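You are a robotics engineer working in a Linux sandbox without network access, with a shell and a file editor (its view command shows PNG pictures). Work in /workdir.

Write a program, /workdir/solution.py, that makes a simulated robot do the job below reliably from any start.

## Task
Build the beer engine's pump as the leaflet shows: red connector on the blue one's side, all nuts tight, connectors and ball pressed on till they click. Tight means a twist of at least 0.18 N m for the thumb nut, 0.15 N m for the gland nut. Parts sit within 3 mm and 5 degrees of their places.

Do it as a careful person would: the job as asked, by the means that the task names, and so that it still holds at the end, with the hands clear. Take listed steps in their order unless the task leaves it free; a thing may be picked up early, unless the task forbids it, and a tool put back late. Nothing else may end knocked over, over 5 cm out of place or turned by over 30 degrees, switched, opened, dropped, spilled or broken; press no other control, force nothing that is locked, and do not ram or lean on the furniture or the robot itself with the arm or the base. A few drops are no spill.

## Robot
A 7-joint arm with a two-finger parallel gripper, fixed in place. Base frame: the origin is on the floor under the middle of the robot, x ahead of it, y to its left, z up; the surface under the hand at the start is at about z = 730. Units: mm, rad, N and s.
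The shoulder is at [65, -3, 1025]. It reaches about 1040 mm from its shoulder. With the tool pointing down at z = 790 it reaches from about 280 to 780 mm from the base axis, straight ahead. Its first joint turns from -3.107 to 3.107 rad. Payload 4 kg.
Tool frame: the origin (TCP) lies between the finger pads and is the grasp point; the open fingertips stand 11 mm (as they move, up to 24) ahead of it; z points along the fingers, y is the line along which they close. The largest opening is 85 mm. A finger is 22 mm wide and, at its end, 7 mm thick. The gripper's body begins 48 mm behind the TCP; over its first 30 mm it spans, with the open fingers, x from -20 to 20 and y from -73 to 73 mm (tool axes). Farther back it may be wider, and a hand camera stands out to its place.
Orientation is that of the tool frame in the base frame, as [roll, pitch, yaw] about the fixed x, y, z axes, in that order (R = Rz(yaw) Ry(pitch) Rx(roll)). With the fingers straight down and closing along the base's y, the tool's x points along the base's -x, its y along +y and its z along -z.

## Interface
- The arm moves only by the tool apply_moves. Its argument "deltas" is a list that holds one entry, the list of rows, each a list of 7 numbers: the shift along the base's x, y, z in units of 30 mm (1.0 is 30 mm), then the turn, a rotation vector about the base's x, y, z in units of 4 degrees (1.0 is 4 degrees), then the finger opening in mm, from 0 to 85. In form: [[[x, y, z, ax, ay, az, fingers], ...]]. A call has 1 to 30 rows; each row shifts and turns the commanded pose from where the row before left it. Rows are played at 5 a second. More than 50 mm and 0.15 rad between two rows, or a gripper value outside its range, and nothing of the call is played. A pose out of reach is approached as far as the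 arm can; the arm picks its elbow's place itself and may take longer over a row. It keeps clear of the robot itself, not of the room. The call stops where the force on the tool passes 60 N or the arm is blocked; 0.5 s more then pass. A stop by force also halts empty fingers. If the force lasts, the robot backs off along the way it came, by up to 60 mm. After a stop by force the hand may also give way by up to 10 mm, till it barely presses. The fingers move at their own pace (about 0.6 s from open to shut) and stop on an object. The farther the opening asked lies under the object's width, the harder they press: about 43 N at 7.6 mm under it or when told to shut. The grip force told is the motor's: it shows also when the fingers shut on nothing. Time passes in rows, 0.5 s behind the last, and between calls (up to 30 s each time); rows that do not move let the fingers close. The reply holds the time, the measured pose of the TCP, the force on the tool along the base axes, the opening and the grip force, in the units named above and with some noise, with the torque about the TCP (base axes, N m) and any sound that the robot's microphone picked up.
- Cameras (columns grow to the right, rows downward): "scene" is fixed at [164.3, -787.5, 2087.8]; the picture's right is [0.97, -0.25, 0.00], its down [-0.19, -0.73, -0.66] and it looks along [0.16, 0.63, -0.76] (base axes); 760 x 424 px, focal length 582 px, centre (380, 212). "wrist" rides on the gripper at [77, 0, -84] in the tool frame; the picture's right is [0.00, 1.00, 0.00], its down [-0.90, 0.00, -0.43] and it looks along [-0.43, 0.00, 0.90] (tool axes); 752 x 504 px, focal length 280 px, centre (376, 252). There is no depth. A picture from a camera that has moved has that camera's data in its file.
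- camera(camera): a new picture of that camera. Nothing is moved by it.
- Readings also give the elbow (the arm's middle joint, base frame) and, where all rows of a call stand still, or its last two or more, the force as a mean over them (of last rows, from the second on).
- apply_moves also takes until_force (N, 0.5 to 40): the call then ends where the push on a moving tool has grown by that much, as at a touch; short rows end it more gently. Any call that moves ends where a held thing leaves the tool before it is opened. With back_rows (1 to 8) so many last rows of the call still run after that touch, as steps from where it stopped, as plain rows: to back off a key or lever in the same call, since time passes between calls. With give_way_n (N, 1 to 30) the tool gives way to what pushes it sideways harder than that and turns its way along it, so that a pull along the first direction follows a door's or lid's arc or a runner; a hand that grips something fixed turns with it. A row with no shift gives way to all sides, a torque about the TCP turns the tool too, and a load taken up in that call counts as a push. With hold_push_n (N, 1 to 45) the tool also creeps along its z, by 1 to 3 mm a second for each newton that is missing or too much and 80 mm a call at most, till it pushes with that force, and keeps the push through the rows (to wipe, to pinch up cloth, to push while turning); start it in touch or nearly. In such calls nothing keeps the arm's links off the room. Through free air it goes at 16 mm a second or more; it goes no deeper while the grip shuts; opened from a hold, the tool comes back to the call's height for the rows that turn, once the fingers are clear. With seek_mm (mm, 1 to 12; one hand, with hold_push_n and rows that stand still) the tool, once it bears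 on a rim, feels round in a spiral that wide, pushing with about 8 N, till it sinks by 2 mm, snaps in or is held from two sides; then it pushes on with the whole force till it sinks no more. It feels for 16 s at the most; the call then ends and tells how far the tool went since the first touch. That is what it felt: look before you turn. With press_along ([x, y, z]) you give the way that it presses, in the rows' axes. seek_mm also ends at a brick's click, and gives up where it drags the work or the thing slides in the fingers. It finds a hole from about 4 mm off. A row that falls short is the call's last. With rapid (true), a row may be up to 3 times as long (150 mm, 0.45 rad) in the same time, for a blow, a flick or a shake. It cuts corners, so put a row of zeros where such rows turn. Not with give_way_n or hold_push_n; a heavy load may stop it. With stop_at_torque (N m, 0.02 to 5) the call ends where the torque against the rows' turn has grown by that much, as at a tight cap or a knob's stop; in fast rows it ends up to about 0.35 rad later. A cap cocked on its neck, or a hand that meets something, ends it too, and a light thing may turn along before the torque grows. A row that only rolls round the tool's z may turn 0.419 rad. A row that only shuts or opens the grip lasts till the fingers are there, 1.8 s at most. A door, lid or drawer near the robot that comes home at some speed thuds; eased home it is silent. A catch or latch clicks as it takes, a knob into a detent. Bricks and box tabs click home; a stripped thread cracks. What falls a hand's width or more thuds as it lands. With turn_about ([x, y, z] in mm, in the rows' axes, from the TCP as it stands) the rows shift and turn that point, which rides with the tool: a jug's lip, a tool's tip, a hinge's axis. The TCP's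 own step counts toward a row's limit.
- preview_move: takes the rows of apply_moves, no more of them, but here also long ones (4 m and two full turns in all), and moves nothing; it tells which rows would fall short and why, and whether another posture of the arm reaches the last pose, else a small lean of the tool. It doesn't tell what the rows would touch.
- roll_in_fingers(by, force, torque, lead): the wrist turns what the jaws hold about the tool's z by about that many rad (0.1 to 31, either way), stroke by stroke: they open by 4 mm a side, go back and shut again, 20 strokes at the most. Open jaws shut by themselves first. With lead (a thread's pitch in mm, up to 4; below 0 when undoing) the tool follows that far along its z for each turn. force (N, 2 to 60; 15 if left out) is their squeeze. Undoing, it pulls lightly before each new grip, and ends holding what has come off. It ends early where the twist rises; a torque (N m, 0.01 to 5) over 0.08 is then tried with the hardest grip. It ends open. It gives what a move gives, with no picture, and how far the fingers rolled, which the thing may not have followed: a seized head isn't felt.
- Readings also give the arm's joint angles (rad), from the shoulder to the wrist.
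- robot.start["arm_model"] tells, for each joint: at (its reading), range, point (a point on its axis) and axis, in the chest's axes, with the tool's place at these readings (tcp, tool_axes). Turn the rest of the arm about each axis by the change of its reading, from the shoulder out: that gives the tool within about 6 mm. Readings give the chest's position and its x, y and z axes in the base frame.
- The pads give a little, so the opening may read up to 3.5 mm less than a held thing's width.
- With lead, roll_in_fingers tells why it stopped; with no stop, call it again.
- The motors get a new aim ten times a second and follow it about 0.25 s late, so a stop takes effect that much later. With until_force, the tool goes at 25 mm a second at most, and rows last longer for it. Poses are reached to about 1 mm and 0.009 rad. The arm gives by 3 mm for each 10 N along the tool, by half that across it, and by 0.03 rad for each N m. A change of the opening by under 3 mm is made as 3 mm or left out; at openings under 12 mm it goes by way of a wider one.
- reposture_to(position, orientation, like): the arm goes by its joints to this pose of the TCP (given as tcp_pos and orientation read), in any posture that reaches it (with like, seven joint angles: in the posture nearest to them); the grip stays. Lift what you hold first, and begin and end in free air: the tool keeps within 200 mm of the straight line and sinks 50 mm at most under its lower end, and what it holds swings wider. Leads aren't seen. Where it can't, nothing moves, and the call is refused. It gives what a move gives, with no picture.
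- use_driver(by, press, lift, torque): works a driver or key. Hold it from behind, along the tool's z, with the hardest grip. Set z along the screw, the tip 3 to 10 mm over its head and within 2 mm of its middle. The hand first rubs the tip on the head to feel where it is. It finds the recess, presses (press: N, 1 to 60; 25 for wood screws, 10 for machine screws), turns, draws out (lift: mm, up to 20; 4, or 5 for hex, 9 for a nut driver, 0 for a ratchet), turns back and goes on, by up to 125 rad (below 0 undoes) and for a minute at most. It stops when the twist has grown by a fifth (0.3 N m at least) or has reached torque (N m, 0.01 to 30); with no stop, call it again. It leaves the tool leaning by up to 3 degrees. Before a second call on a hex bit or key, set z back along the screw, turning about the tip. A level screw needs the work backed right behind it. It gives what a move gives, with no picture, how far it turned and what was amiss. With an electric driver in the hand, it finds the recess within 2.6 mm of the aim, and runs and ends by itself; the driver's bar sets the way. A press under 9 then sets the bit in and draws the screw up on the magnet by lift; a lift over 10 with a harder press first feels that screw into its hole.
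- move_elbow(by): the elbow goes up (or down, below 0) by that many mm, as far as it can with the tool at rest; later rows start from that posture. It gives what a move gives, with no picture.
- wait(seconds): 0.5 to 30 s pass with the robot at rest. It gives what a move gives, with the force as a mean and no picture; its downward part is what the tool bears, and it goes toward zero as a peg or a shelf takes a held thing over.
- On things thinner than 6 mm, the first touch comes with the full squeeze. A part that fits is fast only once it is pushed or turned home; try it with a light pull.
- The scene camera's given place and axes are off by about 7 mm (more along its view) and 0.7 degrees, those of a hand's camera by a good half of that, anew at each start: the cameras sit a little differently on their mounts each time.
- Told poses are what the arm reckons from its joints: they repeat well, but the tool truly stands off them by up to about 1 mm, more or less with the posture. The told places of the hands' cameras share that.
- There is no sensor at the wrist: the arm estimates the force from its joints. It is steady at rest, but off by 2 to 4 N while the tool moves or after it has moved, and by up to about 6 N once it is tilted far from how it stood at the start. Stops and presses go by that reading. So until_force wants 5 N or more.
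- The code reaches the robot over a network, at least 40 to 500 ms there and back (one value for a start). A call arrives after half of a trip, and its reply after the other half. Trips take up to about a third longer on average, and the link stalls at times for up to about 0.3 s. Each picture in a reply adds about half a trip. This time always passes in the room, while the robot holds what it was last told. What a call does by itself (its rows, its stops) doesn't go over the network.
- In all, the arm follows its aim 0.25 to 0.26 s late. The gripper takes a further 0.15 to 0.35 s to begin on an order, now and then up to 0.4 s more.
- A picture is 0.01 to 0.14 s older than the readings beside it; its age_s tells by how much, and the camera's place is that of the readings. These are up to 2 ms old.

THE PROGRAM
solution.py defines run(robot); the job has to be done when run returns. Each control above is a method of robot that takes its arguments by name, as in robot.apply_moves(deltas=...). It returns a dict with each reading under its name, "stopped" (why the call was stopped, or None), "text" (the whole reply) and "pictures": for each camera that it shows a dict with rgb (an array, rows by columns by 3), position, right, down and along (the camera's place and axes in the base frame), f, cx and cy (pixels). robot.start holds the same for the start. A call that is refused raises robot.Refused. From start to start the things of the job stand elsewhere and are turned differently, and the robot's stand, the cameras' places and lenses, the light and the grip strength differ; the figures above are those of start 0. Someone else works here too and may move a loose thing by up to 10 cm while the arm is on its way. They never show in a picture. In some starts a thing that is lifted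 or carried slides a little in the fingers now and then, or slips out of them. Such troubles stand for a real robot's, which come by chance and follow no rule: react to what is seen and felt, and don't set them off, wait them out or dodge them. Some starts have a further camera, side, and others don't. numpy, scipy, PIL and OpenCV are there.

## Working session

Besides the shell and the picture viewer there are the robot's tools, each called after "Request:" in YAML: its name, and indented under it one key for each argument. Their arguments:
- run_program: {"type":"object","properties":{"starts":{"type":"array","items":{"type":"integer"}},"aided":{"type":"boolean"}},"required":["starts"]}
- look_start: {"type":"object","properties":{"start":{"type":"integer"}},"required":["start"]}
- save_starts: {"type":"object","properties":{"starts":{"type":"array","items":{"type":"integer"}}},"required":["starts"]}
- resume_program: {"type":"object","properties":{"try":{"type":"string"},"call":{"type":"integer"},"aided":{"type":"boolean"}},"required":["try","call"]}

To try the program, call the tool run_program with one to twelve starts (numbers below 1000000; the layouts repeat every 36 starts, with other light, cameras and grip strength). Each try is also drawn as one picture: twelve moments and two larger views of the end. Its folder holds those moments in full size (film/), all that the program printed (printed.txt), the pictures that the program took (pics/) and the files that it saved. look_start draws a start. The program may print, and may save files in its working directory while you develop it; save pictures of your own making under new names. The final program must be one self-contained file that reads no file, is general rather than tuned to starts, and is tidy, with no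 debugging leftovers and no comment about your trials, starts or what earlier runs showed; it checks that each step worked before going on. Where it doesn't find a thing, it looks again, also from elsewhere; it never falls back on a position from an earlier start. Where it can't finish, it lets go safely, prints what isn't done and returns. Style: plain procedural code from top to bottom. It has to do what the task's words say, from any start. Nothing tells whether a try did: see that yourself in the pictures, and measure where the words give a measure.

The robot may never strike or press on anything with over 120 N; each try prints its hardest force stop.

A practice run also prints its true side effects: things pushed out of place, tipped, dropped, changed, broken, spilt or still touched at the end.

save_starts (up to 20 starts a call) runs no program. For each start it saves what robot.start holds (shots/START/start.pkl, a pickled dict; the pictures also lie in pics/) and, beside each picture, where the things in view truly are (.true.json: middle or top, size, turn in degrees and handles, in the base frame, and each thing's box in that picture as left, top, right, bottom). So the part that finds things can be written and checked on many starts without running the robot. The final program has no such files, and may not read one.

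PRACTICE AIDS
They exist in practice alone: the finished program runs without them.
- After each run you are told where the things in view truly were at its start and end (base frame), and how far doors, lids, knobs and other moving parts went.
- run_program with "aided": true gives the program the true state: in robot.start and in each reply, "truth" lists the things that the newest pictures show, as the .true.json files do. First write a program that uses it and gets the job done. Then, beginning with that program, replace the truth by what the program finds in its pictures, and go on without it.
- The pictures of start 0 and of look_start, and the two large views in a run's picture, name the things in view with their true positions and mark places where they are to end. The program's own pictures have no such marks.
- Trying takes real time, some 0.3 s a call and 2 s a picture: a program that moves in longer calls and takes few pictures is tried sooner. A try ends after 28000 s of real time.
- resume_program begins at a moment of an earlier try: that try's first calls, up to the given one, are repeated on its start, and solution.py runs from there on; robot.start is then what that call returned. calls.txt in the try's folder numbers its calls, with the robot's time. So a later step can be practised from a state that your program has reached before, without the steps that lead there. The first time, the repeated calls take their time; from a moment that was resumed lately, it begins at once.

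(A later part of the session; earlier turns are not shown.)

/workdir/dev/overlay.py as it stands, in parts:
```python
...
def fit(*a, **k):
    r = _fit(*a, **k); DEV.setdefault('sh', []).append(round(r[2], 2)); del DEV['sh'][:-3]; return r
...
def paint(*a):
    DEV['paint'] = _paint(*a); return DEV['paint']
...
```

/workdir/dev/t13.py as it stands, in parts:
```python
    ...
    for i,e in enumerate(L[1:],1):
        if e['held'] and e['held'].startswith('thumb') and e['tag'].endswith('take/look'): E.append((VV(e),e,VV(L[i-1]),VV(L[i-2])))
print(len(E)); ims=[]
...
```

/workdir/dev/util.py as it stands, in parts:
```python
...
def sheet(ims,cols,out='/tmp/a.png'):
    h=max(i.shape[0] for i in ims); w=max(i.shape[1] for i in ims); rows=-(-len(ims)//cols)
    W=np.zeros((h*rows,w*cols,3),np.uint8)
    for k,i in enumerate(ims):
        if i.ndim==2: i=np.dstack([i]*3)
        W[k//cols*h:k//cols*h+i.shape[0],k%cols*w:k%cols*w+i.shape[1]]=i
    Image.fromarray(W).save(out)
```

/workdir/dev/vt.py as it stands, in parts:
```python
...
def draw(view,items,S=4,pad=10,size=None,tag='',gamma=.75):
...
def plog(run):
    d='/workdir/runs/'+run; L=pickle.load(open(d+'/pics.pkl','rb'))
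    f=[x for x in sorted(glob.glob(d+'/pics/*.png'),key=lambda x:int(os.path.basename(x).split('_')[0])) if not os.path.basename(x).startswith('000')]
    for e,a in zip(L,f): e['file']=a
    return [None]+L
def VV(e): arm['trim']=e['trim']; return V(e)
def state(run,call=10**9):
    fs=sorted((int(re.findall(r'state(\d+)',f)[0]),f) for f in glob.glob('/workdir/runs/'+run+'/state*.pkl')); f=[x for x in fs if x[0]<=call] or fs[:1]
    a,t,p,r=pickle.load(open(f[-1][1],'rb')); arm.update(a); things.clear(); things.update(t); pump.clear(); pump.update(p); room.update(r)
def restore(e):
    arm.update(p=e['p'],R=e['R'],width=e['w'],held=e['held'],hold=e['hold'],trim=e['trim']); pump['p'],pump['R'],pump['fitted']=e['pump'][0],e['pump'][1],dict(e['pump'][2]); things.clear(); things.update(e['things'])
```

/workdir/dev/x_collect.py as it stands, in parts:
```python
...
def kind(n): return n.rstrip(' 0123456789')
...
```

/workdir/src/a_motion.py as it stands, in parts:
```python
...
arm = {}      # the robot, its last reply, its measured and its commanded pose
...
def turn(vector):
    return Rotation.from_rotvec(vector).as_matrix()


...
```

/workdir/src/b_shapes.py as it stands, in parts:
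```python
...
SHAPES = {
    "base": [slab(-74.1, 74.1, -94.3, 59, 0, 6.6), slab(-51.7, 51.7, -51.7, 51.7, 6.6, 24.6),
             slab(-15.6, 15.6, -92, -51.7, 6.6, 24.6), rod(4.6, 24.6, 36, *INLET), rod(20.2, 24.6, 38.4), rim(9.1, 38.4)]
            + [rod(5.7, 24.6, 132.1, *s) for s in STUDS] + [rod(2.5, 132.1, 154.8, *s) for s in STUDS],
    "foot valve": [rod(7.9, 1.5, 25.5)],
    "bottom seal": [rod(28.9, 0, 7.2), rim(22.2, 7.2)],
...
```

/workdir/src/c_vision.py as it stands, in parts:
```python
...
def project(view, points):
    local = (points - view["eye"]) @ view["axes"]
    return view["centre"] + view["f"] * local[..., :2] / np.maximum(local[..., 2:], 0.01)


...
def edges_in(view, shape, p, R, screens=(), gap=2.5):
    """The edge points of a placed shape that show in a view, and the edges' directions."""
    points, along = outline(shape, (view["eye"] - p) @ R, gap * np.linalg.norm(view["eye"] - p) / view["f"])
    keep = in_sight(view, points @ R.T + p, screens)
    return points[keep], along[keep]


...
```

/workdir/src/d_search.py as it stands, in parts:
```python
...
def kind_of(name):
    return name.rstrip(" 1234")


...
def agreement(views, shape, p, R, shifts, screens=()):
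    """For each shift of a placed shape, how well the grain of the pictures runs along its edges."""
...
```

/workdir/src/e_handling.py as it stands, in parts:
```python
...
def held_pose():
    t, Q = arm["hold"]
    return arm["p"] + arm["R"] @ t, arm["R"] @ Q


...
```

```bash
cd /workdir; cat src/f_steps.py
```

```text
# ---------------------------------------------------------------- the pump

# The leaflet's steps: the part, its spot on the pump, the height at which its bottom meets the pump,
# and the height at which it ends.
STEPS = [("foot valve", (0, 0), 41, 26), ("bottom seal", (0, 0), 52, 26), ("barrel", (0, 0), 54, 34),
         ("piston", (0, 0), 130, 41), ("flap valve", (0, 0), 201, 63), ("top seal", (0, 0), 130, 123),
         ("top block", (0, 0), 201, 123.5)]
STEPS += [(f"thumb nut {n + 1}", STUDS[corner], 156, 144) for n, corner in enumerate((0, 2, 1, 3))]
STEPS += [("gland seal", (0, 0), 201, 158), ("gland nut", (0, 0), 201, 150), ("blue connector", INLET, 38, 26),
          ("red connector", OUTLET, 156, 144), ("ball", (0, 0), 201, 188)]
# The heights from which some parts fall into place, since the fingers cannot follow them.
DROPS = {"bottom seal": 35, "flap valve": 160, "top seal": 124}
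ROD_END = [rod(5, 125, 146.3), rod(3.5, 146.3, 157.5)]
LEADS = {"thumb nut": 1.0, "gland nut": 1.5}
TWIST = 0.3


def screens(but=None):
    """The placed shapes that may hide something of the pump."""
    parts = pump_parts(but) + ([(kind_of(arm["held"]), *held_pose())] if arm["held"] else [])
    return [(SHAPES[kind], p, R) for kind, p, R in parts]


def refit_pump(views, slack=4.0):
    """Fits the base anew to these views. Gives how far it has shifted, or None where it does not show."""
    p, R, share = fit(SHAPES["base"], pump["p"], pump["R"], views, [slack, slack, 0, 0, 0, slack / 100], screens("base"))
    if share < 0.4:
        return None
    moved = np.linalg.norm(p - pump["p"]) + 60 * np.linalg.norm(R - pump["R"])
    pump["p"], pump["R"] = p, R
    return moved


def inspect(height):
    """Looks at the pump from two sides and takes its place from that; searches for it if it has been moved."""
    for distance in (190, 330, 420):
        a, grip = bearing(pump["p"]), None if arm["held"] else 60
        pump["views"] = look_from([viewpoint(on_pump(0, 0, height), distance, a + swing, 0, 0.33)
                                   for swing in sorted((-0.9, 0.9), key=lambda s: abs(wrap(a + s - yaw_of(arm["R"]))))], grip)
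        if refit_pump(pump["views"]) is not None:
            return
        shifts = cells([0, 0], 120, 3, -TABLE).reshape(-1, 3)
        turned = [about_z(a) @ pump["R"] for a in np.arange(-0.6, 0.61, 0.1)]
        scores = np.array([agreement(pump["views"], SHAPES["base"], pump["p"], R, shifts, screens("base")) for R in turned])
        i, j = np.unravel_index(scores.argmax(), scores.shape)
        before = pump["p"], pump["R"]
        pump["p"], pump["R"] = pump["p"] + shifts[j], turned[i]
        if refit_pump(pump["views"]) is not None:
            return
        pump["p"], pump["R"] = before
    raise Trouble("the pump is not to be seen")


def survey():
    """Finds the bench, the base and the parts, and trims the camera's mount on the base."""
    rise(max(1090 - arm["p"][2], 1))
    change_posture(polar(-0.45, 420, 1090), hand_axes(-0.45, 0.3))
    ring = [-0.45, 0, 0.45, 0.9, 1.35]
    views = look_from([(polar(a, 400, 1040), hand_axes(a, 0.5)) for a in ring]
                      + [(polar(a, 580, 1045), hand_axes(a, 0.65)) for a in ring[::-1]], 85)
    learn_bench(views)
    map_room(views)
    p, R, sure = search("base", views, [520, 200], 550)
    if sure < 0.36:
        views += sweep()
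        p, R, sure = search("base", views, [520, 200], 550)
        if sure < 0.36:
            raise Trouble("the pump's base is not to be found")
    pump["p"], pump["R"] = p, R
    poses = [viewpoint(p + UP * 40, distance, bearing(p) + swing, lean) for swing, lean, distance in (
        (-2.6, 0, 380), (-1.57, 0, 300), (-0.7, 0.5, 370), (0, 0, 300), (0.7, 0.5, 330), (1.57, 0, 300), (2.6, 0, 320))]
    close = look_from([(np.array([*q[:2], max(q[2], TABLE + 215)]), Q) for q, Q in poses], 85)
    for tries_left in (1, 0):
        trim = arm["trim"]
        p, R, share = fit(SHAPES["base"], p, R, close, [10, 10, 0, 0, 0, 0.1], reaches=(8, 6, 4, 3, 2, 1.5, 1.2, 1), trim=True)
        if share > 0.55:
            break
        if not tries_left:
            raise Trouble("the pump's base does not keep its place")
        arm["trim"] = trim
        inspect(40)
        close = look_from([(q + pump["p"] - p, Q) for q, Q in poses], 85)
        p, R = pump["p"], pump["R"]
    pump["p"], pump["R"], pump["views"] = p, R, close
    views = [aim_camera(view, arm["trim"]) for view in views + close]
    map_room(views)
    names = sorted((step[0] for step in STEPS), key=lambda name: name in ("barrel", "ball"))
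    for more_views in (list, sweep):
        if len(things) < len(names):
            views, layers = views + more_views(), {}
            for name in (name for name in names if name not in things):
                p, R, sure = search(name, views, [520, 200], 700, layers)
                if sure_enough(kind_of(name), sure):
                    things[name] = p, R


def within_reach(p, R):
    """Whether the hand can work on a pump that stands so."""
    a, tab = bearing(p), np.arctan2(R[1, 0], R[0, 0]) - np.pi / 2
    poses = [(p + UP * 310, hand_axes(a))] + [(p + R @ [*stud, 222], hand_axes(a)) for stud in STUDS]
    blue = any(reachable(p + R @ [*INLET, 115], hand_axes(tab + off, -0.15)) for off in (0, 0.3, -0.3))
    return blue and all(reachable(*pose) for pose in poses)


def draw_base_nearer():
    """Where the base stands too far off, slides it nearer by as little as will do."""
    for _ in range(3):
        p, R = pump["p"], pump["R"]
        if within_reach(p, R):
            return
        choices = []
        for far, off, spin in np.ndindex(15, 7, 5):
            q, Q = p - (far + 1) * 10 * heading(bearing(p) + (off - 3) * 0.25), about_z((spin - 2) * 0.15) @ R
            if within_reach(q + 5 * heading(bearing(q)), Q):
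                swept = [columns_of("base", (p + q) / 2, R)[0], columns_of("base", q, Q)[0]]
                rim_points = outline(SHAPES["base"][:1], UP * 999, 8)[0] @ Q.T + q
                blocking = [name for name, pose in things.items() if gap_to(
                    outline(SHAPES[kind_of(name)], pose[1][2] * 999 + 1, 8)[0] @ pose[1].T * [1, 1, 0] + pose[0] * [1, 1, 0]
                    + UP * TABLE, swept) < 14]
                if gap_to(rim_points, room["columns"]) > 10:
                    choices.append((10 * far + 8 * abs(spin - 2) + 12 * len(blocking), q, Q, blocking))
        _, q, Q, blocking = min(choices, key=lambda one: one[0])
        room["kept free"] = columns_of("base", q, Q)
        for name in blocking:
            move_aside(name)
        room["kept free"] = []
        things["base"] = p, R
        gripped = take("base", lambda: any_grasp("base"))
        p, R = things.pop("base")
        if not gripped:
            raise Trouble("the hand cannot get at the base")
        arm["held"] = None
        move(*hand_for(q, Q), step=4)
        pump["p"], pump["R"] = held_pose()
        let_go(arm["opening"], 150)
        inspect(40)


def clear_pump():
    """Puts aside the parts that the hand could not get at once the pump has grown."""
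    for n, (name, *_) in enumerate(STEPS):
        if name in things and np.linalg.norm(things[name][0] - pump["p"]) < 250:
            pump["fitted"] = {other: np.array([*spot, seat]) for other, spot, _, seat in STEPS[:n]}
            hemmed_in = any_grasp(name) is None
            pump["fitted"] = {}
            if hemmed_in and any_grasp(name):
                move_aside(name)


# ---------------------------------------------------------------- fitting a part

def fitting_poses(kind, t, A, point, spins=None):
    """Tool poses that set a part, held with its bottom at t and the axes A, upright on a point of the pump."""
    if kind == "top block":
        axes = [pump["R"]]
    else:
        axes = [about_z(yaw) @ pump["R"] @ levelled(A) for yaw in ROUND]
    return [(point - B @ A.T @ t, B @ A.T, max(GRIPS[kind][3:])) for B in axes]


def best_fitting(kind, t, A, spot, entry, seat):
    """The tool's pose at the part's deepest point, with the hand turned clear of the pump."""
    point = on_pump(*spot, DROPS.get(kind, seat))
    columns = [one for one in obstacles() if np.hypot(one[0] - point[0], one[1] - point[1]) > 5 or one[4]]
    headroom = max(entry, 201 * (kind == "top seal")) + 25 - (point[2] - TABLE)
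    return best_pose(fitting_poses(kind, t, A, point), columns, headroom, -0.5)


def take_to_fit(name, spot, entry, seat):
    """Takes a part with the least lean that lets the hand fit it."""
    kind = kind_of(name)
    if kind == "top block":
        return take_standing(name, 0, lambda both: best_fitting(
            kind, standing_hold(kind, 0), both[1][1].T @ both[0][1], spot, entry, seat))
    for lean in (-0.15, -0.2, -0.1, -0.3, 0, -0.36) if kind == "blue connector" else (0, 0.15, 0.3):
        if best_fitting(kind, standing_hold(kind, lean), hand_axes(0, lean).T, spot, entry, seat):
            return take_standing(name, lean)
    raise Trouble("the hand has no room at the pump")


def sight(kind, spot, views):
    """Where the pictures show the thing that this part goes on or into, in the pump's own x and y."""
    if kind in ("piston", "top seal"):
        owner, shape, offset = "barrel", SHAPES["barrel"], (0, 0)
    elif kind == "red connector":
        owner, shape, offset = "top block", [NIPPLE], OUTLET
    elif kind == "thumb nut":
        owner, shape, offset = "base", [rod(2.5, 144, 154.8, *spot)], spot
    elif kind == "blue connector":
        owner, shape, offset = "base", [rod(4.6, 24.6, 36, *spot)], spot
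    elif "piston" in pump["fitted"]:
        owner, shape, offset = "piston", ROD_END, (0, 0)
    else:
        owner, shape, offset = "base", [rod(20.2, 24.6, 38.4), rim(9.1, 38.4)], (0, 0)
    before = on_pump(*pump["fitted"].get(owner, (0, 0, 0)))
    p, _, share = fit(shape, before, pump["R"], views, [1.5, 1.5, 0, 0, 0, 0], screens(owner))
    place = ((p if share > 0.3 else before) - pump["p"]) @ pump["R"]
    if owner != "base":
        pump["fitted"][owner] = place
    return place[:2] + offset


def height_held():
    return held_pose()[0][2] - TABLE


def hold_at(xy, height, step=12.0):
    """Sets the held part upright over a spot of the pump, its bottom at this height."""
    A = held_pose()[1]
    A = pump["R"] if arm["held"] == "top block" else turn(np.cross(A[:, 2], UP)) @ A
    p, R = hand_for(on_pump(*xy, height), A)
    if move(p, R, step=step, until_force=10):
        return False
    settle(p, R, arm["hold"][0])
    return True


def lower(height, force=7, step=3.0):
    """Lowers the held part till its bottom is at this height or it meets something."""
    shift(UP * (height - height_held()), step=step, until_force=force)
    return height_held()


def bring(name, spot, entry, seat):
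    """Carries the held part over its spot and measures both. Gives the spot as it is seen."""
    kind = kind_of(name)
    for _ in range(3):
        pose = best_fitting(kind, *arm["hold"], spot, entry, seat)
        if pose is None:
            raise Trouble("the hand has no room at the pump")
        over = max(entry + 25, 165 if entry < 60 and spot == (0, 0) else 0, 215 * (kind == "top seal"))
        travel(drawn_in(pose[0], pose[1], TABLE + over - (pose[1] @ arm["hold"][0])[2]), pose[1])
        view = look()
        check_hold(view)
        before = pump["p"], pump["R"]
        moved = refit_pump([view])
        pump["p"], pump["R"] = before
        if kind == "top block" or moved is not None and moved < 4:
            break
        inspect(entry)
    views = pump["views"] + [view]
    xy = sight(kind, spot, views)
    if over > entry + 25:
        hold_at(xy, entry + 22, 20)
        views.append(look())
        check_hold(views[-1])
        xy = sight(kind, spot, views)
    return xy


def feel_in(xy, start, aim, enough, force=7):
    """Lowers the held part from start toward aim; where it stops above enough, tries again a little to each side."""
    for n in range(14):
        off = min(0.8 * np.ceil(n / 6), 2.0) * heading(n * 1.1)[:2]
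        if hold_at(xy + off, start) and lower(aim, force) < enough:
            return xy + off
        stuck = height_held()
        shift(UP * 4, step=4)
        start = min(start, stuck + 3)
        if n % 3 == 0:
            check_hold(look())
    raise Trouble("it does not go on")


def screw_tight(kind):
    """Turns the nut between the fingers till its twist has risen."""
    for _ in range(6):
        reply = note(arm["robot"].roll_in_fingers(by=31, force=15, torque=TWIST, lead=LEADS[kind]), True)
        arm["grip"] = min(arm["width"], 85.0)
        if "twist" in reply["text"]:
            return True
    return False


def press(forces):
    """Presses down, harder each time, till a click is heard."""
    for force in forces:
        play([(arm["aim p"], arm["aim R"])] * 6, hold_push_n=force, press_along=[0, 0, -1])
        if "heard" in arm["reply"]["text"]:
            break
    clicked = "heard" in arm["reply"]["text"]
    shift(UP * np.clip(0.25 * arm["force"][2], 0, 10))
    return clicked


def height_of(kind):
    return max(size[-1] + size[0] if what == "globe" else size[5] if what == "slab" else size[2]
               for what, *size in SHAPES[kind] if what != "rim")


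def measure(name):
    """Looks where a fitted part has come to rest. Gives its place on the pump and its tilt, or None."""
    kind, place = kind_of(name), pump["fitted"][name]
    inspect(min(place[2] + height_of(kind), 170))
    views, shape, others = pump["views"], SHAPES[kind], screens(name)
    shifts = UP * np.arange(-4, 18, 1.0)[:, None]
    p = on_pump(*place)
    p = p + shifts[agreement(views, shape, p, pump["R"], shifts, others).argmax()]
    p, R, share = fit(shape, p, pump["R"], views, [1.5, 1.5, 2, 0.05, 0.05, 0.02], others, (3, 2, 1.2, 1))
    if share * min(0.5 + paint(views, kind, p, R, others), 1) < 0.2:
        return None
    return (p - pump["p"]) @ pump["R"], np.arccos(min(R[2, 2], 1))


def tighten_again(name):
    """Grips a nut on the pump and turns it till it is tight."""
    kind, (x, y, seat) = kind_of(name), pump["fitted"][name]
    hold = standing_hold(kind, 0), hand_axes(0).T
    pose = best_fitting(kind, *hold, (x, y), 175, seat)
    if pose is None:
        raise Trouble("the hand has no room at the pump")
    p, R, opening = pose
    travel(p + UP * 25, R, opening)
    pump["views"].append(look())
    p = on_pump(*sight(kind, (x, y), pump["views"]), seat) - R @ hold[0]
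    if move(p, R, step=5, until_force=10):
        raise Trouble("the hand does not get round it")
    settle(p, R)
    tight = screw_tight(kind)
    rise(30)
    if not tight:
        raise Trouble("it does not get tight")


def press_home(name):
    """Presses on a part's top with the shut fingertips. Tells whether it clicked."""
    kind, (x, y, seat) = kind_of(name), pump["fitted"][name]
    top = on_pump(x, y, seat + height_of(kind))
    for lean in (0, -0.15, -0.3):
        axes = [hand_axes(yaw, lean) for yaw in ROUND + np.arctan2(pump["R"][1, 0], pump["R"][0, 0])]
        tip = np.array([-np.sign(lean) * 6, 0, finger_reach(0)])
        pose = best_pose([(top - R @ tip, R, 0) for R in axes], obstacles(name), 30, 0.0)
        if pose:
            travel(pose[0] + UP * 22, pose[1], 0)
            move(pose[0], step=3, until_force=7)
            clicked = press((20, 30, 40))
            rise(25)
            return clicked
    raise Trouble("the hand has no room at the pump")


def put_on(name, spot, entry, seat):
    """Fetches a part and fits it. Tells whether it is tight, or has clicked, where it has to."""
    kind = kind_of(name)
    take_to_fit(name, spot, entry, seat)
    xy = bring(name, spot, entry, seat)
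    opening, fast = GRIPS[kind][4], True
    if kind in DROPS:
        feel_in(xy, entry + 3, DROPS[kind], DROPS[kind] + 5, 6)
    elif kind == "top block":
        feel_in(xy, entry + 3, 153, 156, 8)
        xy = feel_in(np.zeros(2), 153, seat - 4, seat + 8, 10)
    elif kind in LEADS:
        xy = feel_in(xy, entry + 3, seat, seat + 9, 6)
        fast = screw_tight(kind)
        opening = arm["grip"]
    elif kind in LYING:
        xy = feel_in(xy, entry + 3, seat, entry - 3.5, 8)
        fast = press((18, 25))
    else:
        xy = feel_in(xy, entry + 3, seat - 3, seat + 3)
    del things[name]
    pump["fitted"][name] = np.array([*xy, seat])
    let_go(opening, 25)
    return fast


def do_step(name, spot, entry, seat):
    kind = kind_of(name)
    fast = name not in pump["fitted"] and put_on(name, spot, entry, seat)
    seen = measure(name)
    if seen:
        pump["fitted"][name] = np.array([*seen[0][:2], seat])
    if kind in LEADS and not fast:
        tighten_again(name)
    if kind in LYING and not fast and not press_home(name):
        raise Trouble("it did not click")
    if name == "thumb nut 4":
        for other in ("thumb nut 1", "thumb nut 2", "thumb nut 3", "thumb nut 4"):
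            tighten_again(other)


def make_safe():
    """After a mishap: gets the hand clear and sets down what it holds."""
    rise(30)
    if arm["held"]:
        set_down(as_held)


def run(robot):
    arm.update({"robot": robot, "held": None, "grip": 85.0, "trim": np.zeros(6), "failed poses": []})
    pump["fitted"] = {}
    room.update({"columns": [], "kept free": []})
    note(robot.start, True)
    survey()
    draw_base_nearer()
    clear_pump()
    for step in STEPS:
        for attempt in range(3):
            try:
                do_step(*step)
                break
            except Trouble as trouble:
                print(f"{step[0]}: {trouble}")
                make_safe()
        else:
            break
    rise(100)
```

```bash
cd /workdir; cat dev/build.sh dev/ed.py dev/overlay.py dev/mk.sh dev/o.sh dev/p.py dev/v.py dev/vt.py dev/x4.py; ls dev runs
```

```text
cd /workdir; cat src/[a-f]_*.py dev/overlay.py $1 > solution.py; python3 -c "import ast;ast.parse(open('solution.py').read())" && wc -l solution.py
A,B,C,D,E_,F=['/workdir/src/'+x for x in 'a_motion.py b_shapes.py c_vision.py d_search.py e_handling.py f_steps.py'.split()]
def sub(f,a,b,n=1):
    s=open(f).read(); assert s.count(a)>=1,(f,a); open(f,'w').write(s.replace(a,b,n))
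def fn(f,name,new):
    """replace a whole top-level function"""
    import re
    s=open(f).read(); i=s.index('def '+name+'('); m=re.search(r'\n\n\n(?=\S)|\n\Z',s[i:]); j=i+m.start()
    new=new.strip('\n')
    open(f,'w').write(s[:i]+new+s[j:] if new else s[:i].rstrip('\n')+s[j:])

# ================================================================ development log
import sys, pickle, traceback, time, functools, re
np.set_printoptions(precision=2, suppress=True, linewidth=200)
DEV = dict(pics=[], calls=0, step='', truth=None, events=[])
def _stack():
    return '/'.join(f.name for f in traceback.extract_stack()[:-2] if f.name in globals() and f.name not in ('run', '_run', 'play', 'move', 'shift', 'note', 'do_step', 'put_on', 'take_to_fit', '_stack') and not f.name.startswith('_'))
def _rel(p):
    return (p - pump['p']) @ pump['R'] if 'p' in pump else p
class _Spy:
    def __init__(s, r): s.r, s.Refused, s.start = r, r.Refused, r.start
    def __getattr__(s, n):
        def f(**k):
            DEV['calls'] += 1
            try: rep = getattr(s.r, n)(**k)
            except s.Refused as e:
                print('   REFUSED', n, e); raise
            if n == 'camera':
                DEV['truth'] = rep.get('truth')
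                DEV['pics'].append(dict(tag=DEV['step'] + ':' + _stack(), call=DEV['calls'], p=arm['p'], R=arm['R'], w=arm['width'], held=arm['held'], hold=arm.get('hold'), trim=arm['trim'], pump=(pump.get('p'), pump.get('R'), dict(pump['fitted'])), things=dict(things), truth=rep.get('truth')))
                print('  %d pic %d %s' % (DEV['calls'], len(DEV['pics']), _stack()))
            else:
                p = np.array(rep['tcp_pos']); R = Rotation.from_euler('xyz', rep['orientation']).as_matrix(); DEV['t'] = rep['time']
                extra = ' | '.join(l for l in rep['text'].split('\n') if re.search('heard|stopped|rolled|short|felt', l))
                print('  %d %.0fs %s %s %s' % (DEV['calls'], rep['time'], _stack(), '' if n == 'apply_moves' else n, ','.join('%s=%s' % x for x in k.items() if x[0] in ('until_force', 'hold_push_n'))),
                      ('part', _rel(p + R @ arm['hold'][0])) if arm['held'] else ('tcp', p), 'F', np.array(rep['wrist_force']), 'w', rep['gripper_width'], rep['grip_force'], 'q', np.array(rep['joint angles'])[[2, 4, 5, 6]], extra)
                if 'left the tool' in extra or 'thud' in extra or 'crack' in extra: DEV['events'].append('%s@%d %s' % (DEV['step'], DEV['calls'], extra[:60]))
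            return rep
        return f
def _trace(name, show):
    g = globals()[name]
    def _w(*a, **k):
        r = g(*a, **k); 
        try: print('    >', name, *show(a, r))
        except Exception as e: print('    >', name, 'LOGERR', e)
        return r
    globals()[name] = _w
_fit = fit
def fit(*a, **k):
    r = _fit(*a, **k); DEV.setdefault('sh', []).append(round(r[2], 2)); del DEV['sh'][:-3]; return r
_trace('check_hold', lambda a, r: (arm['held'], arm['hold'][0], arm['hold'][1][:, 2], DEV['sh'][-2:]))
_trace('confirm', lambda a, r: (a[0], r, things[a[0]][0], things[a[0]][1][:, 2], DEV['sh'][-1]))
_trace('refit_pump', lambda a, r: (r and round(r, 2), pump['p'], DEV['sh'][-1]))
_trace('sight', lambda a, r: (a[0], r, DEV['sh'][-1]))
_trace('measure', lambda a, r: (a[0], r, DEV['sh'][-1], round(DEV['paint'], 2), [(_rel(np.array(t['centre'])), t['tilt']) for t in DEV['truth'] or [] if np.linalg.norm((np.array(t['centre']) - on_pump(*pump['fitted'][a[0]]))[:2]) < 15 and a[0].split()[0][:4] in t['name'].replace('inlet', 'blue').replace('outlet', 'red ')]))
_paint = paint
def paint(*a):
    DEV['paint'] = _paint(*a); return DEV['paint']
_trace('search', lambda a, r: (a[0], r[0], round(r[2], 2)))
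_trace('survey', lambda a, r: (pump['p'], arm['trim'], len(things), len(room['columns'])))
def _dump():
    pickle.dump(DEV['pics'], open('pics.pkl', 'wb'))
_do = do_step
def do_step(*s):
    DEV['step'] = s[0]; print('==', s[0], DEV['calls'])
    pickle.dump(({k: v for k, v in arm.items() if k not in ('robot', 'reply') and not isinstance(k, tuple)}, things, {k: v for k, v in pump.items() if k != 'views'}, room), open('state%d.pkl' % DEV['calls'], 'wb'))
    try: return _do(*s)
    except Trouble as e:
        DEV['events'].append('%s@%d: %s' % (s[0], DEV['calls'], e)); raise
    finally: _dump()
_run = run
def run(robot):
    so = sys.stdout; sys.stdout = open('out.txt', 'w', buffering=1)
    try: _run(_Spy(robot))
    except Exception as e:
        traceback.print_exc(file=sys.stdout); DEV['events'].append('CRASH %s %r' % (DEV['step'], e))
    _dump(); sys.stdout = so
    print(len(pump['fitted']), 'fitted;', '; '.join(DEV['events'])[:500])
cd /workdir; export OMP_NUM_THREADS=1 OPENBLAS_NUM_THREADS=1; (timeout 550 python3 dev/mock2.py $(seq 0 2 35) > /tmp/o0 2>&1 & timeout 550 python3 dev/mock2.py $(seq 1 2 35) > /tmp/o1 2>&1; wait); cat /tmp/o0 /tmp/o1 | sed "s/ connector//g; s/thumb nut/tn/g; s/'//g" | grep -v "fitted 16" | grep -v "^     \[\]   !flip" | cut -c1-200 | head -${1:-60}; cat /tmp/o0 /tmp/o1 | grep -c "fitted 16"
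# usage: o.sh run from to
awk -v a=$2 -v b=$3 '{ if ($1+0>0) n=$1+0; if (n>=a && n<=b) print }' /workdir/runs/$1/out.txt | sed "s/take_standing\///; s/('tcp', array(/t/; s/('part', array(/P/; s/]))/]/; s/  */ /g; s/\[ /[/g; s/np.float64//; s/until_force/uf/; s/look_from/lf/; s/array//g" | grep -v "settle" | cut -c1-${4:-200}
from vt import *
for i,e in enumerate(plog(sys.argv[1])):
    if e and re.search(sys.argv[2],e['tag']): print(i,end=',')
print()
"""v.py cols scale run:pic[,pic..] ... [crop=x0,y0,x1,y1]"""
from vt import *
cols=int(sys.argv[1]); sc=float(sys.argv[2]); ims=[]; crop=None
for a in sys.argv[3:]:
    if a.startswith('crop='): crop=list(map(int,a[5:].split(','))); continue
    run,n=a.split(':'); L=plog(run)
    for i in n.split(','):
        e=L[int(i)]; im=load(e['file'])['rgb']
        if crop: im=im[crop[1]:crop[3],crop[0]:crop[2]]
        im=cv2.resize((255*(im/255.)**0.8).astype(np.uint8),None,fx=sc,fy=sc,interpolation=cv2.INTER_AREA if sc<1 else cv2.INTER_CUBIC); cv2.putText(im,run[9:]+':'+i+' '+e['tag'].split(':')[0],(3,12),0,.42,(255,0,255)); ims.append(im)
sheet(ims,cols)
import sys,os,json,glob,pickle,time,re; sys.path.insert(0,'/workdir/dev')
import numpy as np,cv2
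from util import load,sheet
for f in sorted(glob.glob('/workdir/src/[a-f]_*.py')): exec(compile(open(f).read(),f,'exec'),globals())
np.set_printoptions(precision=2,suppress=True,linewidth=170)
arm['trim']=np.zeros(6); arm['failed poses']=[]
NAME={'pump base':'base','pump barrel':'barrel','rod ball':'ball','inlet connector':'blue connector','outlet connector':'red connector'}
def runlog(d):
    L=json.load(open(d+'/log.json'))['log']; f=[x for x in sorted(glob.glob(d+'/pics/*.png'),key=lambda x:int(os.path.basename(x).split('_')[0])) if not os.path.basename(x).startswith('000')]
    f=f[-len(L):]; return [dict(file=a,tag=l[0],cam=l[1],p=np.array(l[2]),R=Rotation.from_euler('xyz',l[3]).as_matrix(),w=l[4],truth=l[6] if len(l)>6 else None) for a,l in zip(f,L)]
def V(e): return make_view(load(e['file']),e['p'],e['R'],e['w'])
def truepose(t):
    n=NAME.get(t['name'],t['name']); y=np.radians(t['yaw']); c=np.array(t['centre'])
    if n=='base': return np.array([*c[:2],730])+about_z(y)@[0,18.5,0],about_z(y)
    if t['tilt']>60:
        R=about_z(y)@turn([np.radians(t['tilt']),0,0]); return c-R[:,2]*t['size'][2]/2,R
    return np.array([*c[:2],(t['foot_top_z'][0]+t['foot_top_z'][1]-t['size'][2])/2]),about_z(y)
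def alltruth(L):
    T={}
    for e in L:
        for t in e['truth'] or []: T.setdefault((NAME.get(t['name'],t['name']),tuple(t['centre']) if t['name']=='thumb nut' else 0),t)
    return [(k[0],t) for k,t in T.items()]
def draw(view,items,S=4,pad=10,size=None,tag='',gamma=.75):
    P=[];
    for shape,p,R in items:
        pts,_=edges_in(view,shape,p,R,gap=2.5); P.append(project(view,pts@R.T+p))
    A=np.vstack(P)
    if len(A)==0: A=np.array([[376,252.]])
    lo=np.maximum(A.min(0)-pad,0).astype(int); hi=np.minimum(A.max(0)+pad,[752,504]).astype(int)
    if size: S=size/(hi-lo).max()
    im=(255*(view['rgb'][lo[1]:hi[1],lo[0]:hi[0]]/255)**gamma).clip(0,255).astype(np.uint8); im=cv2.resize(im,None,fx=S,fy=S,interpolation=cv2.INTER_CUBIC)
    for u in (A-lo+.5)*S-.5: cv2.circle(im,(int(u[0]*16),int(u[1]*16)),8,(255,0,255),-1,cv2.LINE_AA,4)
    cv2.putText(im,tag,(2,11),0,.4,(255,255,0)); return im
def plog(run):
    d='/workdir/runs/'+run; L=pickle.load(open(d+'/pics.pkl','rb'))
    f=[x for x in sorted(glob.glob(d+'/pics/*.png'),key=lambda x:int(os.path.basename(x).split('_')[0])) if not os.path.basename(x).startswith('000')]
    for e,a in zip(L,f): e['file']=a
    return [None]+L
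def VV(e): arm['trim']=e['trim']; return V(e)
def state(run,call=10**9):
    fs=sorted((int(re.findall(r'state(\d+)',f)[0]),f) for f in glob.glob('/workdir/runs/'+run+'/state*.pkl')); f=[x for x in fs if x[0]<=call] or fs[:1]
    a,t,p,r=pickle.load(open(f[-1][1],'rb')); arm.update(a); things.clear(); things.update(t); pump.clear(); pump.update(p); room.update(r)
def restore(e):
    arm.update(p=e['p'],R=e['R'],width=e['w'],held=e['held'],hold=e['hold'],trim=e['trim']); pump['p'],pump['R'],pump['fitted']=e['pump'][0],e['pump'][1],dict(e['pump'][2]); things.clear(); things.update(e['things'])
def _run(robot):
    arm.update({"robot": robot, "held": None, "grip": 85.0, "trim": np.zeros(6), "failed poses": []}); pump["fitted"] = {}; room.update({"columns": [], "kept free": []})
    note(robot.start, True); survey(); do_step.__globals__['DEV']['step'] = 'x'
    pickle.dump(({k: v for k, v in arm.items() if k not in ('robot', 'reply') and not isinstance(k, tuple)}, things, {k: v for k, v in pump.items() if k != 'views'}, room), open('state0.pkl', 'wb'))
    N = {'barrel': 'pump barrel', 'ball': 'rod ball', 'blue connector': 'inlet connector', 'red connector': 'outlet connector'}
    rng = np.random.default_rng(int(abs(pump['p'][0])))
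    for rnd in (0, 1):
      for name in ('foot valve', 'flap valve', 'top seal', 'thumb nut 1', 'thumb nut 2', 'gland seal', 'gland nut', 'piston', 'barrel'):
        DEV['step'] = 'drop %d %s' % (rnd, name)
        try:
            if name not in things or things[name][1][2, 2] < 0.9 or not take(name, lambda: any_grasp(name)): continue
            spot = free_spots(name, things[name][0])[0]; a = bearing(spot); lean0 = np.arctan2(arm['hold'][1][0, 2], -arm['hold'][1][2, 2])
            R = hand_axes(a, lean0 + (0.9 if lean0 < 0.2 else -0.9) * rnd); h = (180, 70)[rnd]
            q = spot + UP * h - R @ arm['hold'][0]; side = heading(a + np.pi / 2)
            travel(q - side * (90 if not rnd else 0), R); op = arm['opening']; k = kind_of(name); arm['held'] = None
            if rnd: set_grip(op)
            else: play([(q + side * s, R) for s in (-60, -25, 10, 45)], op)
            pause(2); things[name] = (spot, np.eye(3))
            for sw in (-0.6, 0.6): look_from([viewpoint(spot, 330, a + sw, 0)], 85)
            c = [t for t in DEV['truth'] if t['name'] == N.get(k, k)]
            t = min(c, key=lambda t: np.linalg.norm(t['centre'] - spot)); d = np.linalg.norm((t['centre'] - spot)[:2])
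            DEV['events'].append('%s%d t%d z%d d%d' % (name[:7], rnd, t['tilt'], t['centre'][2] - 730, d))
            things[name] = (np.array([*t['centre'][:2], TABLE]), np.eye(3)) if t['tilt'] < 5 else (np.array([*t['centre'][:2], TABLE + 10]), turn([0, 1.57, 0]))
        except Exception as e:
            DEV['events'].append('%s %r' % (name, e)); arm['held'] = None; rise(40)
dev:
build.sh
cal0.py
cal12.pkl
cal13.pkl
cal14.pkl
dims.py
ed.py
kin.py
lib0.py
mk.sh
mock.py
mock2.py
mockx.py
o.sh
overlay.py
p.py
p1.py
s1.py
sh.py
slides.py
t1.py
t10.py
t11.py
t12.py
t13.py
t14.py
t2.py
t3.py
t4.py
t5.py
t6.py
t7.py
t8.py
t9.py
tex016.pkl
tr016.pkl
trim016.pkl
util.py
v.py
v1.py
v2.py
v3.py
v4.py
v5.py
vt.py
world11.pkl
world16.pkl
world2.pkl
world22.pkl
world24.pkl
world25.pkl
world29.pkl
world31.pkl
world35.pkl
world4.pkl
world5.pkl
world9.pkl
x1.py
x2.py
x3.py
x4.py
x_collect.py
x_mech.py
x_mech2.py

runs:
002_start1
004_start13
005_start3
006_start13
007_start33
007_start6
008_start6
009_start12
009_start13
009_start14
010_start10
010_start15
010_start3
010_start6
011_start10
011_start3
011_start6
012_start10
012_start3
013_start10
013_start3
014_start10
015_start10
016_start38
016_start40
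016_start41
016_start45
016_start47
016_start52
016_start58
016_start60
016_start61
016_start65
016_start67
016_start71
017_start103
017_start75
017_start76
017_start80
017_start82
017_start86
017_start94
017_start97
018_start108
018_start110
018_start117
018_start120
018_start121
018_start132
018_start137
018_start141
019_start0
019_start1
020_start1
021_start144
021_start145
021_start146
021_start147
021_start150
021_start152
021_start153
021_start157
021_start166
021_start174
022_start157
023_start0
023_start22
023_start30
024_start0
024_start13
024_start3
024_start30
024_start9
```

View /workdir/start0/pics/000_scene.png

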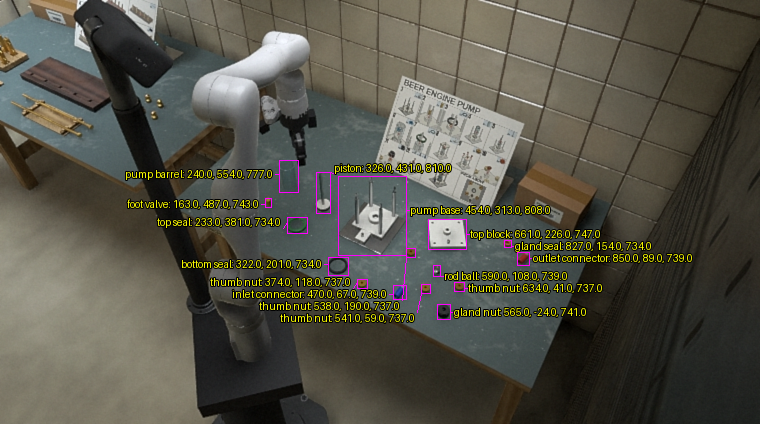

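```bash
cd /workdir/dev; cat slides.py; cat > t15.py <<'EOF'
from vt import *
import collections
runs=sys.argv[1:]
for run in runs:
    L=plog(run); last=None
    for i,e in enumerate(L):
        if not e or not e['held'] or e['held']=='base': continue
        tag=e['tag'].split(':')[1]
        if 'look_from' in tag: continue
        first=tag.endswith('take/look')
        restore(e); v=VV(e); kind=kind_of(e['held']); shape=SHAPES[kind]; spin=0.03*(kind=='top block')
        if not first and last is not None: arm['hold']=last
        p,R=held_pose()
        q,Q,sh=fit(shape,p,R,[v],[.7,.7,0,0,0,spin],reaches=(3,2,1.2,1))
        d=(q-p)@arm['R']
        if first: last=((q-arm['p'])@arm['R'],arm['R'].T@Q)
        shifts=np.array([[x,0,z] for x in range(-10,11) for z in range(-10,11)])@arm['R'].T
        pads=arm['p']+arm['R'][:,2]*18
        tipped=[(pads+T@(p-pads),T@R) for T in (turn(arm['R'][:,1]*a) for a in np.arange(-.32,.33,.08))]
        sc=np.array([agreement([v],shape,a,b,shifts) for a,b in tipped]); a,b=np.unravel_index(sc.argmax(),sc.shape)
        s=fit(shape,tipped[a][0]+shifts[b],tipped[a][1],[v],[2,2,2,.04,.04,spin],reaches=(3,2,1.2,1))
        pts,_=edges_in(v,shape,q,Q)
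        px=np.linalg.norm(project(v,pts@Q.T+q)-project(v,pts@s[1].T+s[0]),axis=1).mean() if len(pts) else -1
        print(run,i,kind.replace(' ','_'),int(first),'%.2f %.2f %.2f %.2f %.1f %.2f'%(d[0],d[1],sh,s[2],px,paint([v],kind,q,Q)),flush=True)
EOF
export OMP_NUM_THREADS=1 OPENBLAS_NUM_THREADS=1
(python3 t15.py 021_start{144,145,146,147,150} 023_start0 > /tmp/h0 2>&1 & python3 t15.py 021_start{152,153,157,166,174} 023_start{22,30} > /tmp/h1 2>&1; wait)
cat /tmp/h0 /tmp/h1 > /tmp/h; python3 - <<'EOF'
import numpy as np,collections
G=collections.defaultdict(list)
for l in open('/tmp/h'):
    w=l.split()
    if len(w)!=10: print(l); continue
    G[(w[2],w[3])].append([float(x) for x in w[4:]])
    x=[float(x) for x in w[4:]]
    if abs(x[0])>1.3 or abs(x[1])>1.3 or (x[3]>x[2]+.12 and x[4]>2.5): print('  ',l.strip())
for k,v in sorted(G.items()):
    v=np.array(v); print(k,len(v),'dx %.2f±%.2f dy %.2f±%.2f share min %.2f med %.2f paint min %.2f med %.2f'%(v[:,0].mean(),v[:,0].std(),v[:,1].mean(),v[:,1].std(),v[:,2].min(),np.median(v[:,2]),v[:,5].min(),np.median(v[:,5])))
EOF
```

```text
from vt import *
for d in sorted(sum([glob.glob('/workdir/runs/%s_*'%a) for a in sys.argv[1:]],[])):
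    run=os.path.basename(d)
    try: L=plog(run)
    except Exception: continue
    prev=None
    for i,e in enumerate(L):
        if not e or not e['held'] or not e['truth'] or e['held']=='base': prev=None; continue
        k=kind_of(e['held']); t,Q=e['hold']; mid=e['p']+e['R']@(t+Q[:,2]*height_of(k)/2)
        c=[x for x in e['truth'] if NAME.get(x['name'],x['name'])==k]
        if not c: continue
        x=min(c,key=lambda x:np.linalg.norm(x['centre']-mid)); err=(x['centre']-mid)@e['R']; inh=(x['centre']-e['p'])@e['R']
        tilt=np.degrees(np.arccos((e['R']@Q)[2,2]))
        first=prev is None or prev[0]!=e['held']
        if first and (np.linalg.norm(err)>2.6 or abs(tilt-x['tilt'])>3.5) or not first and (np.linalg.norm(inh-prev[1])>2.2 or abs(tilt-x['tilt'])>3.5):
            print(run[2:3],run[9:],i,e['tag'][:44],'FIRST' if first else (inh-prev[1]).round(1),'err',err.round(1),'tilt %.0f vs %d'%(tilt,x['tilt']))
        prev=(e['held'],inh)
Traceback (most recent call last):

  File "/workdir/dev/t15.py", line 24, in <module>

    print(run,i,kind.replace(' ','_'),int(first),'%.2f %.2f %.2f %.2f %.1f %.2f'%(d[0],d[1],sh,s[2],px,paint([v],kind,q,Q)),flush=True)

                                                                                                       ~~~~~^^^^^^^^^^^^^^

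  File "/workdir/src/d_search.py", line 64, in paint

    shares.append(likeness(tint(read(view["light"], project(view, seen))), kind).mean())

                  ~~~~~~~~^^^^^^^^^^^^^^^^^^^^^^^^^^^^^^^^^^^^^^^^^^^^^^^^^^^^^^

  File "/workdir/src/d_search.py", line 14, in likeness

    alike = np.exp(-0.5 * (((tints - room["tint"] - colour[:3]) / colour[3:]) ** 2).sum(-1))

                                     ~~~~^^^^^^^^

KeyError: 'tint'

Traceback (most recent call last):

  File "/workdir/dev/t15.py", line 24, in <module>

    print(run,i,kind.replace(' ','_'),int(first),'%.2f %.2f %.2f %.2f %.1f %.2f'%(d[0],d[1],sh,s[2],px,paint([v],kind,q,Q)),flush=True)

                                                                                                       ~~~~~^^^^^^^^^^^^^^

  File "/workdir/src/d_search.py", line 64, in paint

    shares.append(likeness(tint(read(view["light"], project(view, seen))), kind).mean())

                  ~~~~~~~~^^^^^^^^^^^^^^^^^^^^^^^^^^^^^^^^^^^^^^^^^^^^^^^^^^^^^^

  File "/workdir/src/d_search.py", line 14, in likeness

    alike = np.exp(-0.5 * (((tints - room["tint"] - colour[:3]) / colour[3:]) ** 2).sum(-1))

                                     ~~~~^^^^^^^^

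KeyError: 'tint'
```

```bash
cd /workdir/dev; sed -i 's/    L=plog(run); last=None/    L=plog(run); last=None; state(run)/' t15.py
export OMP_NUM_THREADS=1 OPENBLAS_NUM_THREADS=1
(python3 t15.py 021_start{144,145,146,147,150} 023_start0 > /tmp/h0 2>&1 & python3 t15.py 021_start{152,153,157,166,174} 023_start{22,30} > /tmp/h1 2>&1; wait)
cat /tmp/h0 /tmp/h1 > /tmp/h; cat > t15b.py <<'EOF'
import numpy as np,collections
G=collections.defaultdict(list)
for l in open('/tmp/h'):
    w=l.split()
    if len(w)!=10: print(l); continue
    G[(w[2],w[3])].append([float(x) for x in w[4:]])
    x=[float(x) for x in w[4:]]
    if abs(x[0])>1.3 or abs(x[1])>1.3 or (x[3]>x[2]+.12 and x[4]>2.5): print('  ',l.strip())
for k,v in sorted(G.items()):
    v=np.array(v); print(k,len(v),'dx %.2f±%.2f dy %.2f±%.2f share min %.2f med %.2f paint min %.2f med %.2f'%(v[:,0].mean(),v[:,0].std(),v[:,1].mean(),v[:,1].std(),v[:,2].min(),np.median(v[:,2]),v[:,5].min(),np.median(v[:,5])))
EOF
python3 t15b.py
```

```text
   021_start144 122 red_connector 1 0.27 0.02 0.40 0.53 12.0 0.01
   021_start146 60 top_seal 1 -0.06 0.07 0.33 0.55 30.0 0.10
   021_start146 67 top_block 1 1.44 -0.78 0.35 0.55 14.7 0.19
   021_start147 31 bottom_seal 1 -0.44 -0.15 0.69 0.81 2.9 0.18
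   021_start147 67 top_block 0 1.51 0.64 0.73 0.74 2.2 0.22
   021_start147 129 blue_connector 0 1.64 -0.33 0.75 0.82 1.3 0.14
   021_start147 155 ball 0 -0.23 0.25 0.74 0.88 7.0 0.14
Traceback (most recent call last):

  File "/workdir/dev/t15.py", line 5, in <module>

    L=plog(run); last=None; state(run)

  File "/workdir/dev/vt.py", line 35, in plog

    d='/workdir/runs/'+run; L=pickle.load(open(d+'/pics.pkl','rb'))

                                          ~~~~^^^^^^^^^^^^^^^^^^^^

FileNotFoundError: [Errno 2] No such file or directory: '/workdir/runs/023_start0/pics.pkl'

   021_start174 30 bottom_seal 1 0.56 0.33 0.49 0.87 4.9 0.27
Traceback (most recent call last):

  File "/workdir/dev/t15.py", line 5, in <module>

    L=plog(run); last=None; state(run)

  File "/workdir/dev/vt.py", line 35, in plog

    d='/workdir/runs/'+run; L=pickle.load(open(d+'/pics.pkl','rb'))

                                          ~~~~^^^^^^^^^^^^^^^^^^^^

FileNotFoundError: [Errno 2] No such file or directory: '/workdir/runs/023_start22/pics.pkl'

('ball', '0') 5 dx -0.04±0.26 dy 0.12±0.26 share min 0.73 med 0.78 paint min 0.09 med 0.11
('ball', '1') 13 dx 0.24±0.25 dy 0.05±0.22 share min 0.72 med 0.77 paint min 0.03 med 0.11
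('barrel', '0') 20 dx 0.19±0.33 dy 0.03±0.16 share min 0.55 med 0.72 paint min 0.07 med 0.28
('barrel', '1') 11 dx 0.00±0.17 dy -0.08±0.26 share min 0.59 med 0.73 paint min 0.24 med 0.48
('blue_connector', '0') 5 dx -0.02±0.87 dy -0.26±0.23 share min 0.75 med 0.84 paint min 0.14 med 0.20
('blue_connector', '1') 12 dx -0.25±0.25 dy 0.23±0.27 share min 0.66 med 0.78 paint min 0.04 med 0.10
('bottom_seal', '0') 20 dx -0.21±0.33 dy 0.00±0.24 share min 0.57 med 0.82 paint min 0.10 med 0.23
('bottom_seal', '1') 11 dx 0.07±0.41 dy 0.01±0.22 share min 0.49 med 0.82 paint min 0.14 med 0.21
('flap_valve', '0') 28 dx -0.19±0.29 dy 0.02±0.34 share min 0.40 med 0.60 paint min 0.06 med 0.11
('flap_valve', '1') 13 dx -0.06±0.23 dy 0.08±0.35 share min 0.47 med 0.57 paint min 0.05 med 0.10
('foot_valve', '0') 20 dx -0.11±0.40 dy 0.08±0.22 share min 0.73 med 0.94 paint min 0.01 med 0.04
('foot_valve', '1') 14 dx 0.13±0.19 dy -0.17±0.30 share min 0.62 med 0.86 paint min 0.00 med 0.03
('gland_nut', '0') 6 dx -0.09±0.15 dy 0.01±0.22 share min 0.72 med 0.74 paint min 0.05 med 0.16
('gland_nut', '1') 8 dx 0.39±0.20 dy 0.07±0.12 share min 0.65 med 0.72 paint min 0.06 med 0.15
('gland_seal', '0') 11 dx -0.30±0.46 dy 0.08±0.16 share min 0.23 med 0.71 paint min 0.00 med 0.15
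('gland_seal', '1') 8 dx -0.10±0.36 dy 0.05±0.15 share min 0.48 med 0.70 paint min 0.03 med 0.08
('piston', '0') 10 dx -0.15±0.23 dy 0.18±0.15 share min 0.72 med 0.82 paint min 0.46 med 0.62
('piston', '1') 10 dx -0.22±0.26 dy -0.08±0.22 share min 0.84 med 0.89 paint min 0.29 med 0.56
('red_connector', '0') 9 dx -0.28±0.25 dy 0.03±0.33 share min 0.80 med 0.83 paint min 0.15 med 0.21
('red_connector', '1') 13 dx -0.04±0.24 dy 0.23±0.38 share min 0.40 med 0.75 paint min 0.01 med 0.08
('thumb_nut', '0') 34 dx -0.17±0.46 dy -0.03±0.39 share min 0.74 med 0.92 paint min 0.06 med 0.36
('thumb_nut', '1') 41 dx 0.01±0.31 dy 0.10±0.28 share min 0.75 med 0.94 paint min 0.08 med 0.38
('top_block', '0') 34 dx -0.12±0.46 dy -0.20±0.37 share min 0.50 med 0.85 paint min 0.11 med 0.30
('top_block', '1') 13 dx 0.16±0.47 dy -0.01±0.33 share min 0.35 med 0.85 paint min 0.08 med 0.15
('top_seal', '0') 18 dx -0.15±0.19 dy -0.00±0.25 share min 0.25 med 0.79 paint min 0.00 med 0.34
('top_seal', '1') 9 dx 0.04±0.34 dy 0.05±0.26 share min 0.33 med 0.77 paint min 0.10 med 0.43
```

```bash
cd /workdir/dev; python3 slides.py 021; cat > t16.py <<'EOF'
from vt import *
ims=[]
for a in sys.argv[1:]:
    run,i=a.split(':'); L=plog(run); e=L[int(i)]; state(run); restore(e); v=VV(e); k=kind_of(e['held'])
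    ims.append(draw(v,[(SHAPES[k],*held_pose())],size=380,pad=25,tag=a+' '+k))
sheet(ims,3)
EOF
python3 t16.py 021_start144:122 021_start146:67 021_start174:30 021_start147:155 021_start147:129 021_start147:31
```

```text
1 144 122 red connector:take_standing/stand_up/take_an FIRST err [-2.9 -0.6 -1.2] tilt 90 vs 90
1 146 60 top seal:take_standing/take/look FIRST err [ 2.4  0.6 28.4] tilt 0 vs 0
1 146 61 top seal:bring/look [-174.3 -309.1  196.2] err [-179.8 -308.2  211.4] tilt 1 vs 0
1 146 62 top seal:bring/look [  1.   -2.6 -65.1] err [-178.9 -310.5  146.4] tilt 0 vs 0
1 146 67 top block:take_standing/take/look FIRST err [-0.1 -0.5 28.4] tilt 0 vs 0
1 150 106 gland seal:bring/travel/look [ 50.8 -21.3 202.7] err [ 51.9 -21.5 201.8] tilt 0 vs 0
1 152 52 flap valve:feel_in/look [-1.   0.4 -0.8] err [ 4.1  0.2 -9.4] tilt 0 vs 7
1 152 53 flap valve:feel_in/look [ 1.1 -0.2  0.2] err [ 5.4 -0.4 -9.2] tilt 0 vs 6
1 152 54 flap valve:feel_in/look [ 0.6  1.6 11.7] err [6.1 1.4 2.5] tilt 0 vs 63
1 152 55 flap valve:feel_in/look [ 0.9 -0.3  4.7] err [5.8 1.2 7.2] tilt 0 vs 67
1 166 58 flap valve:bring/look [ 0.6 -0.2  0.1] err [ 7.5 -0.3 -9.4] tilt 0 vs 7
1 174 113 gland seal:feel_in/look [ 0.5  0.1 -0.1] err [ 0.9  0.2 -1.7] tilt 0 vs 4
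1 174 114 gland seal:feel_in/look [ 0.2 -0.5 -0.3] err [ 0.5  0.  -2. ] tilt 0 vs 8
```

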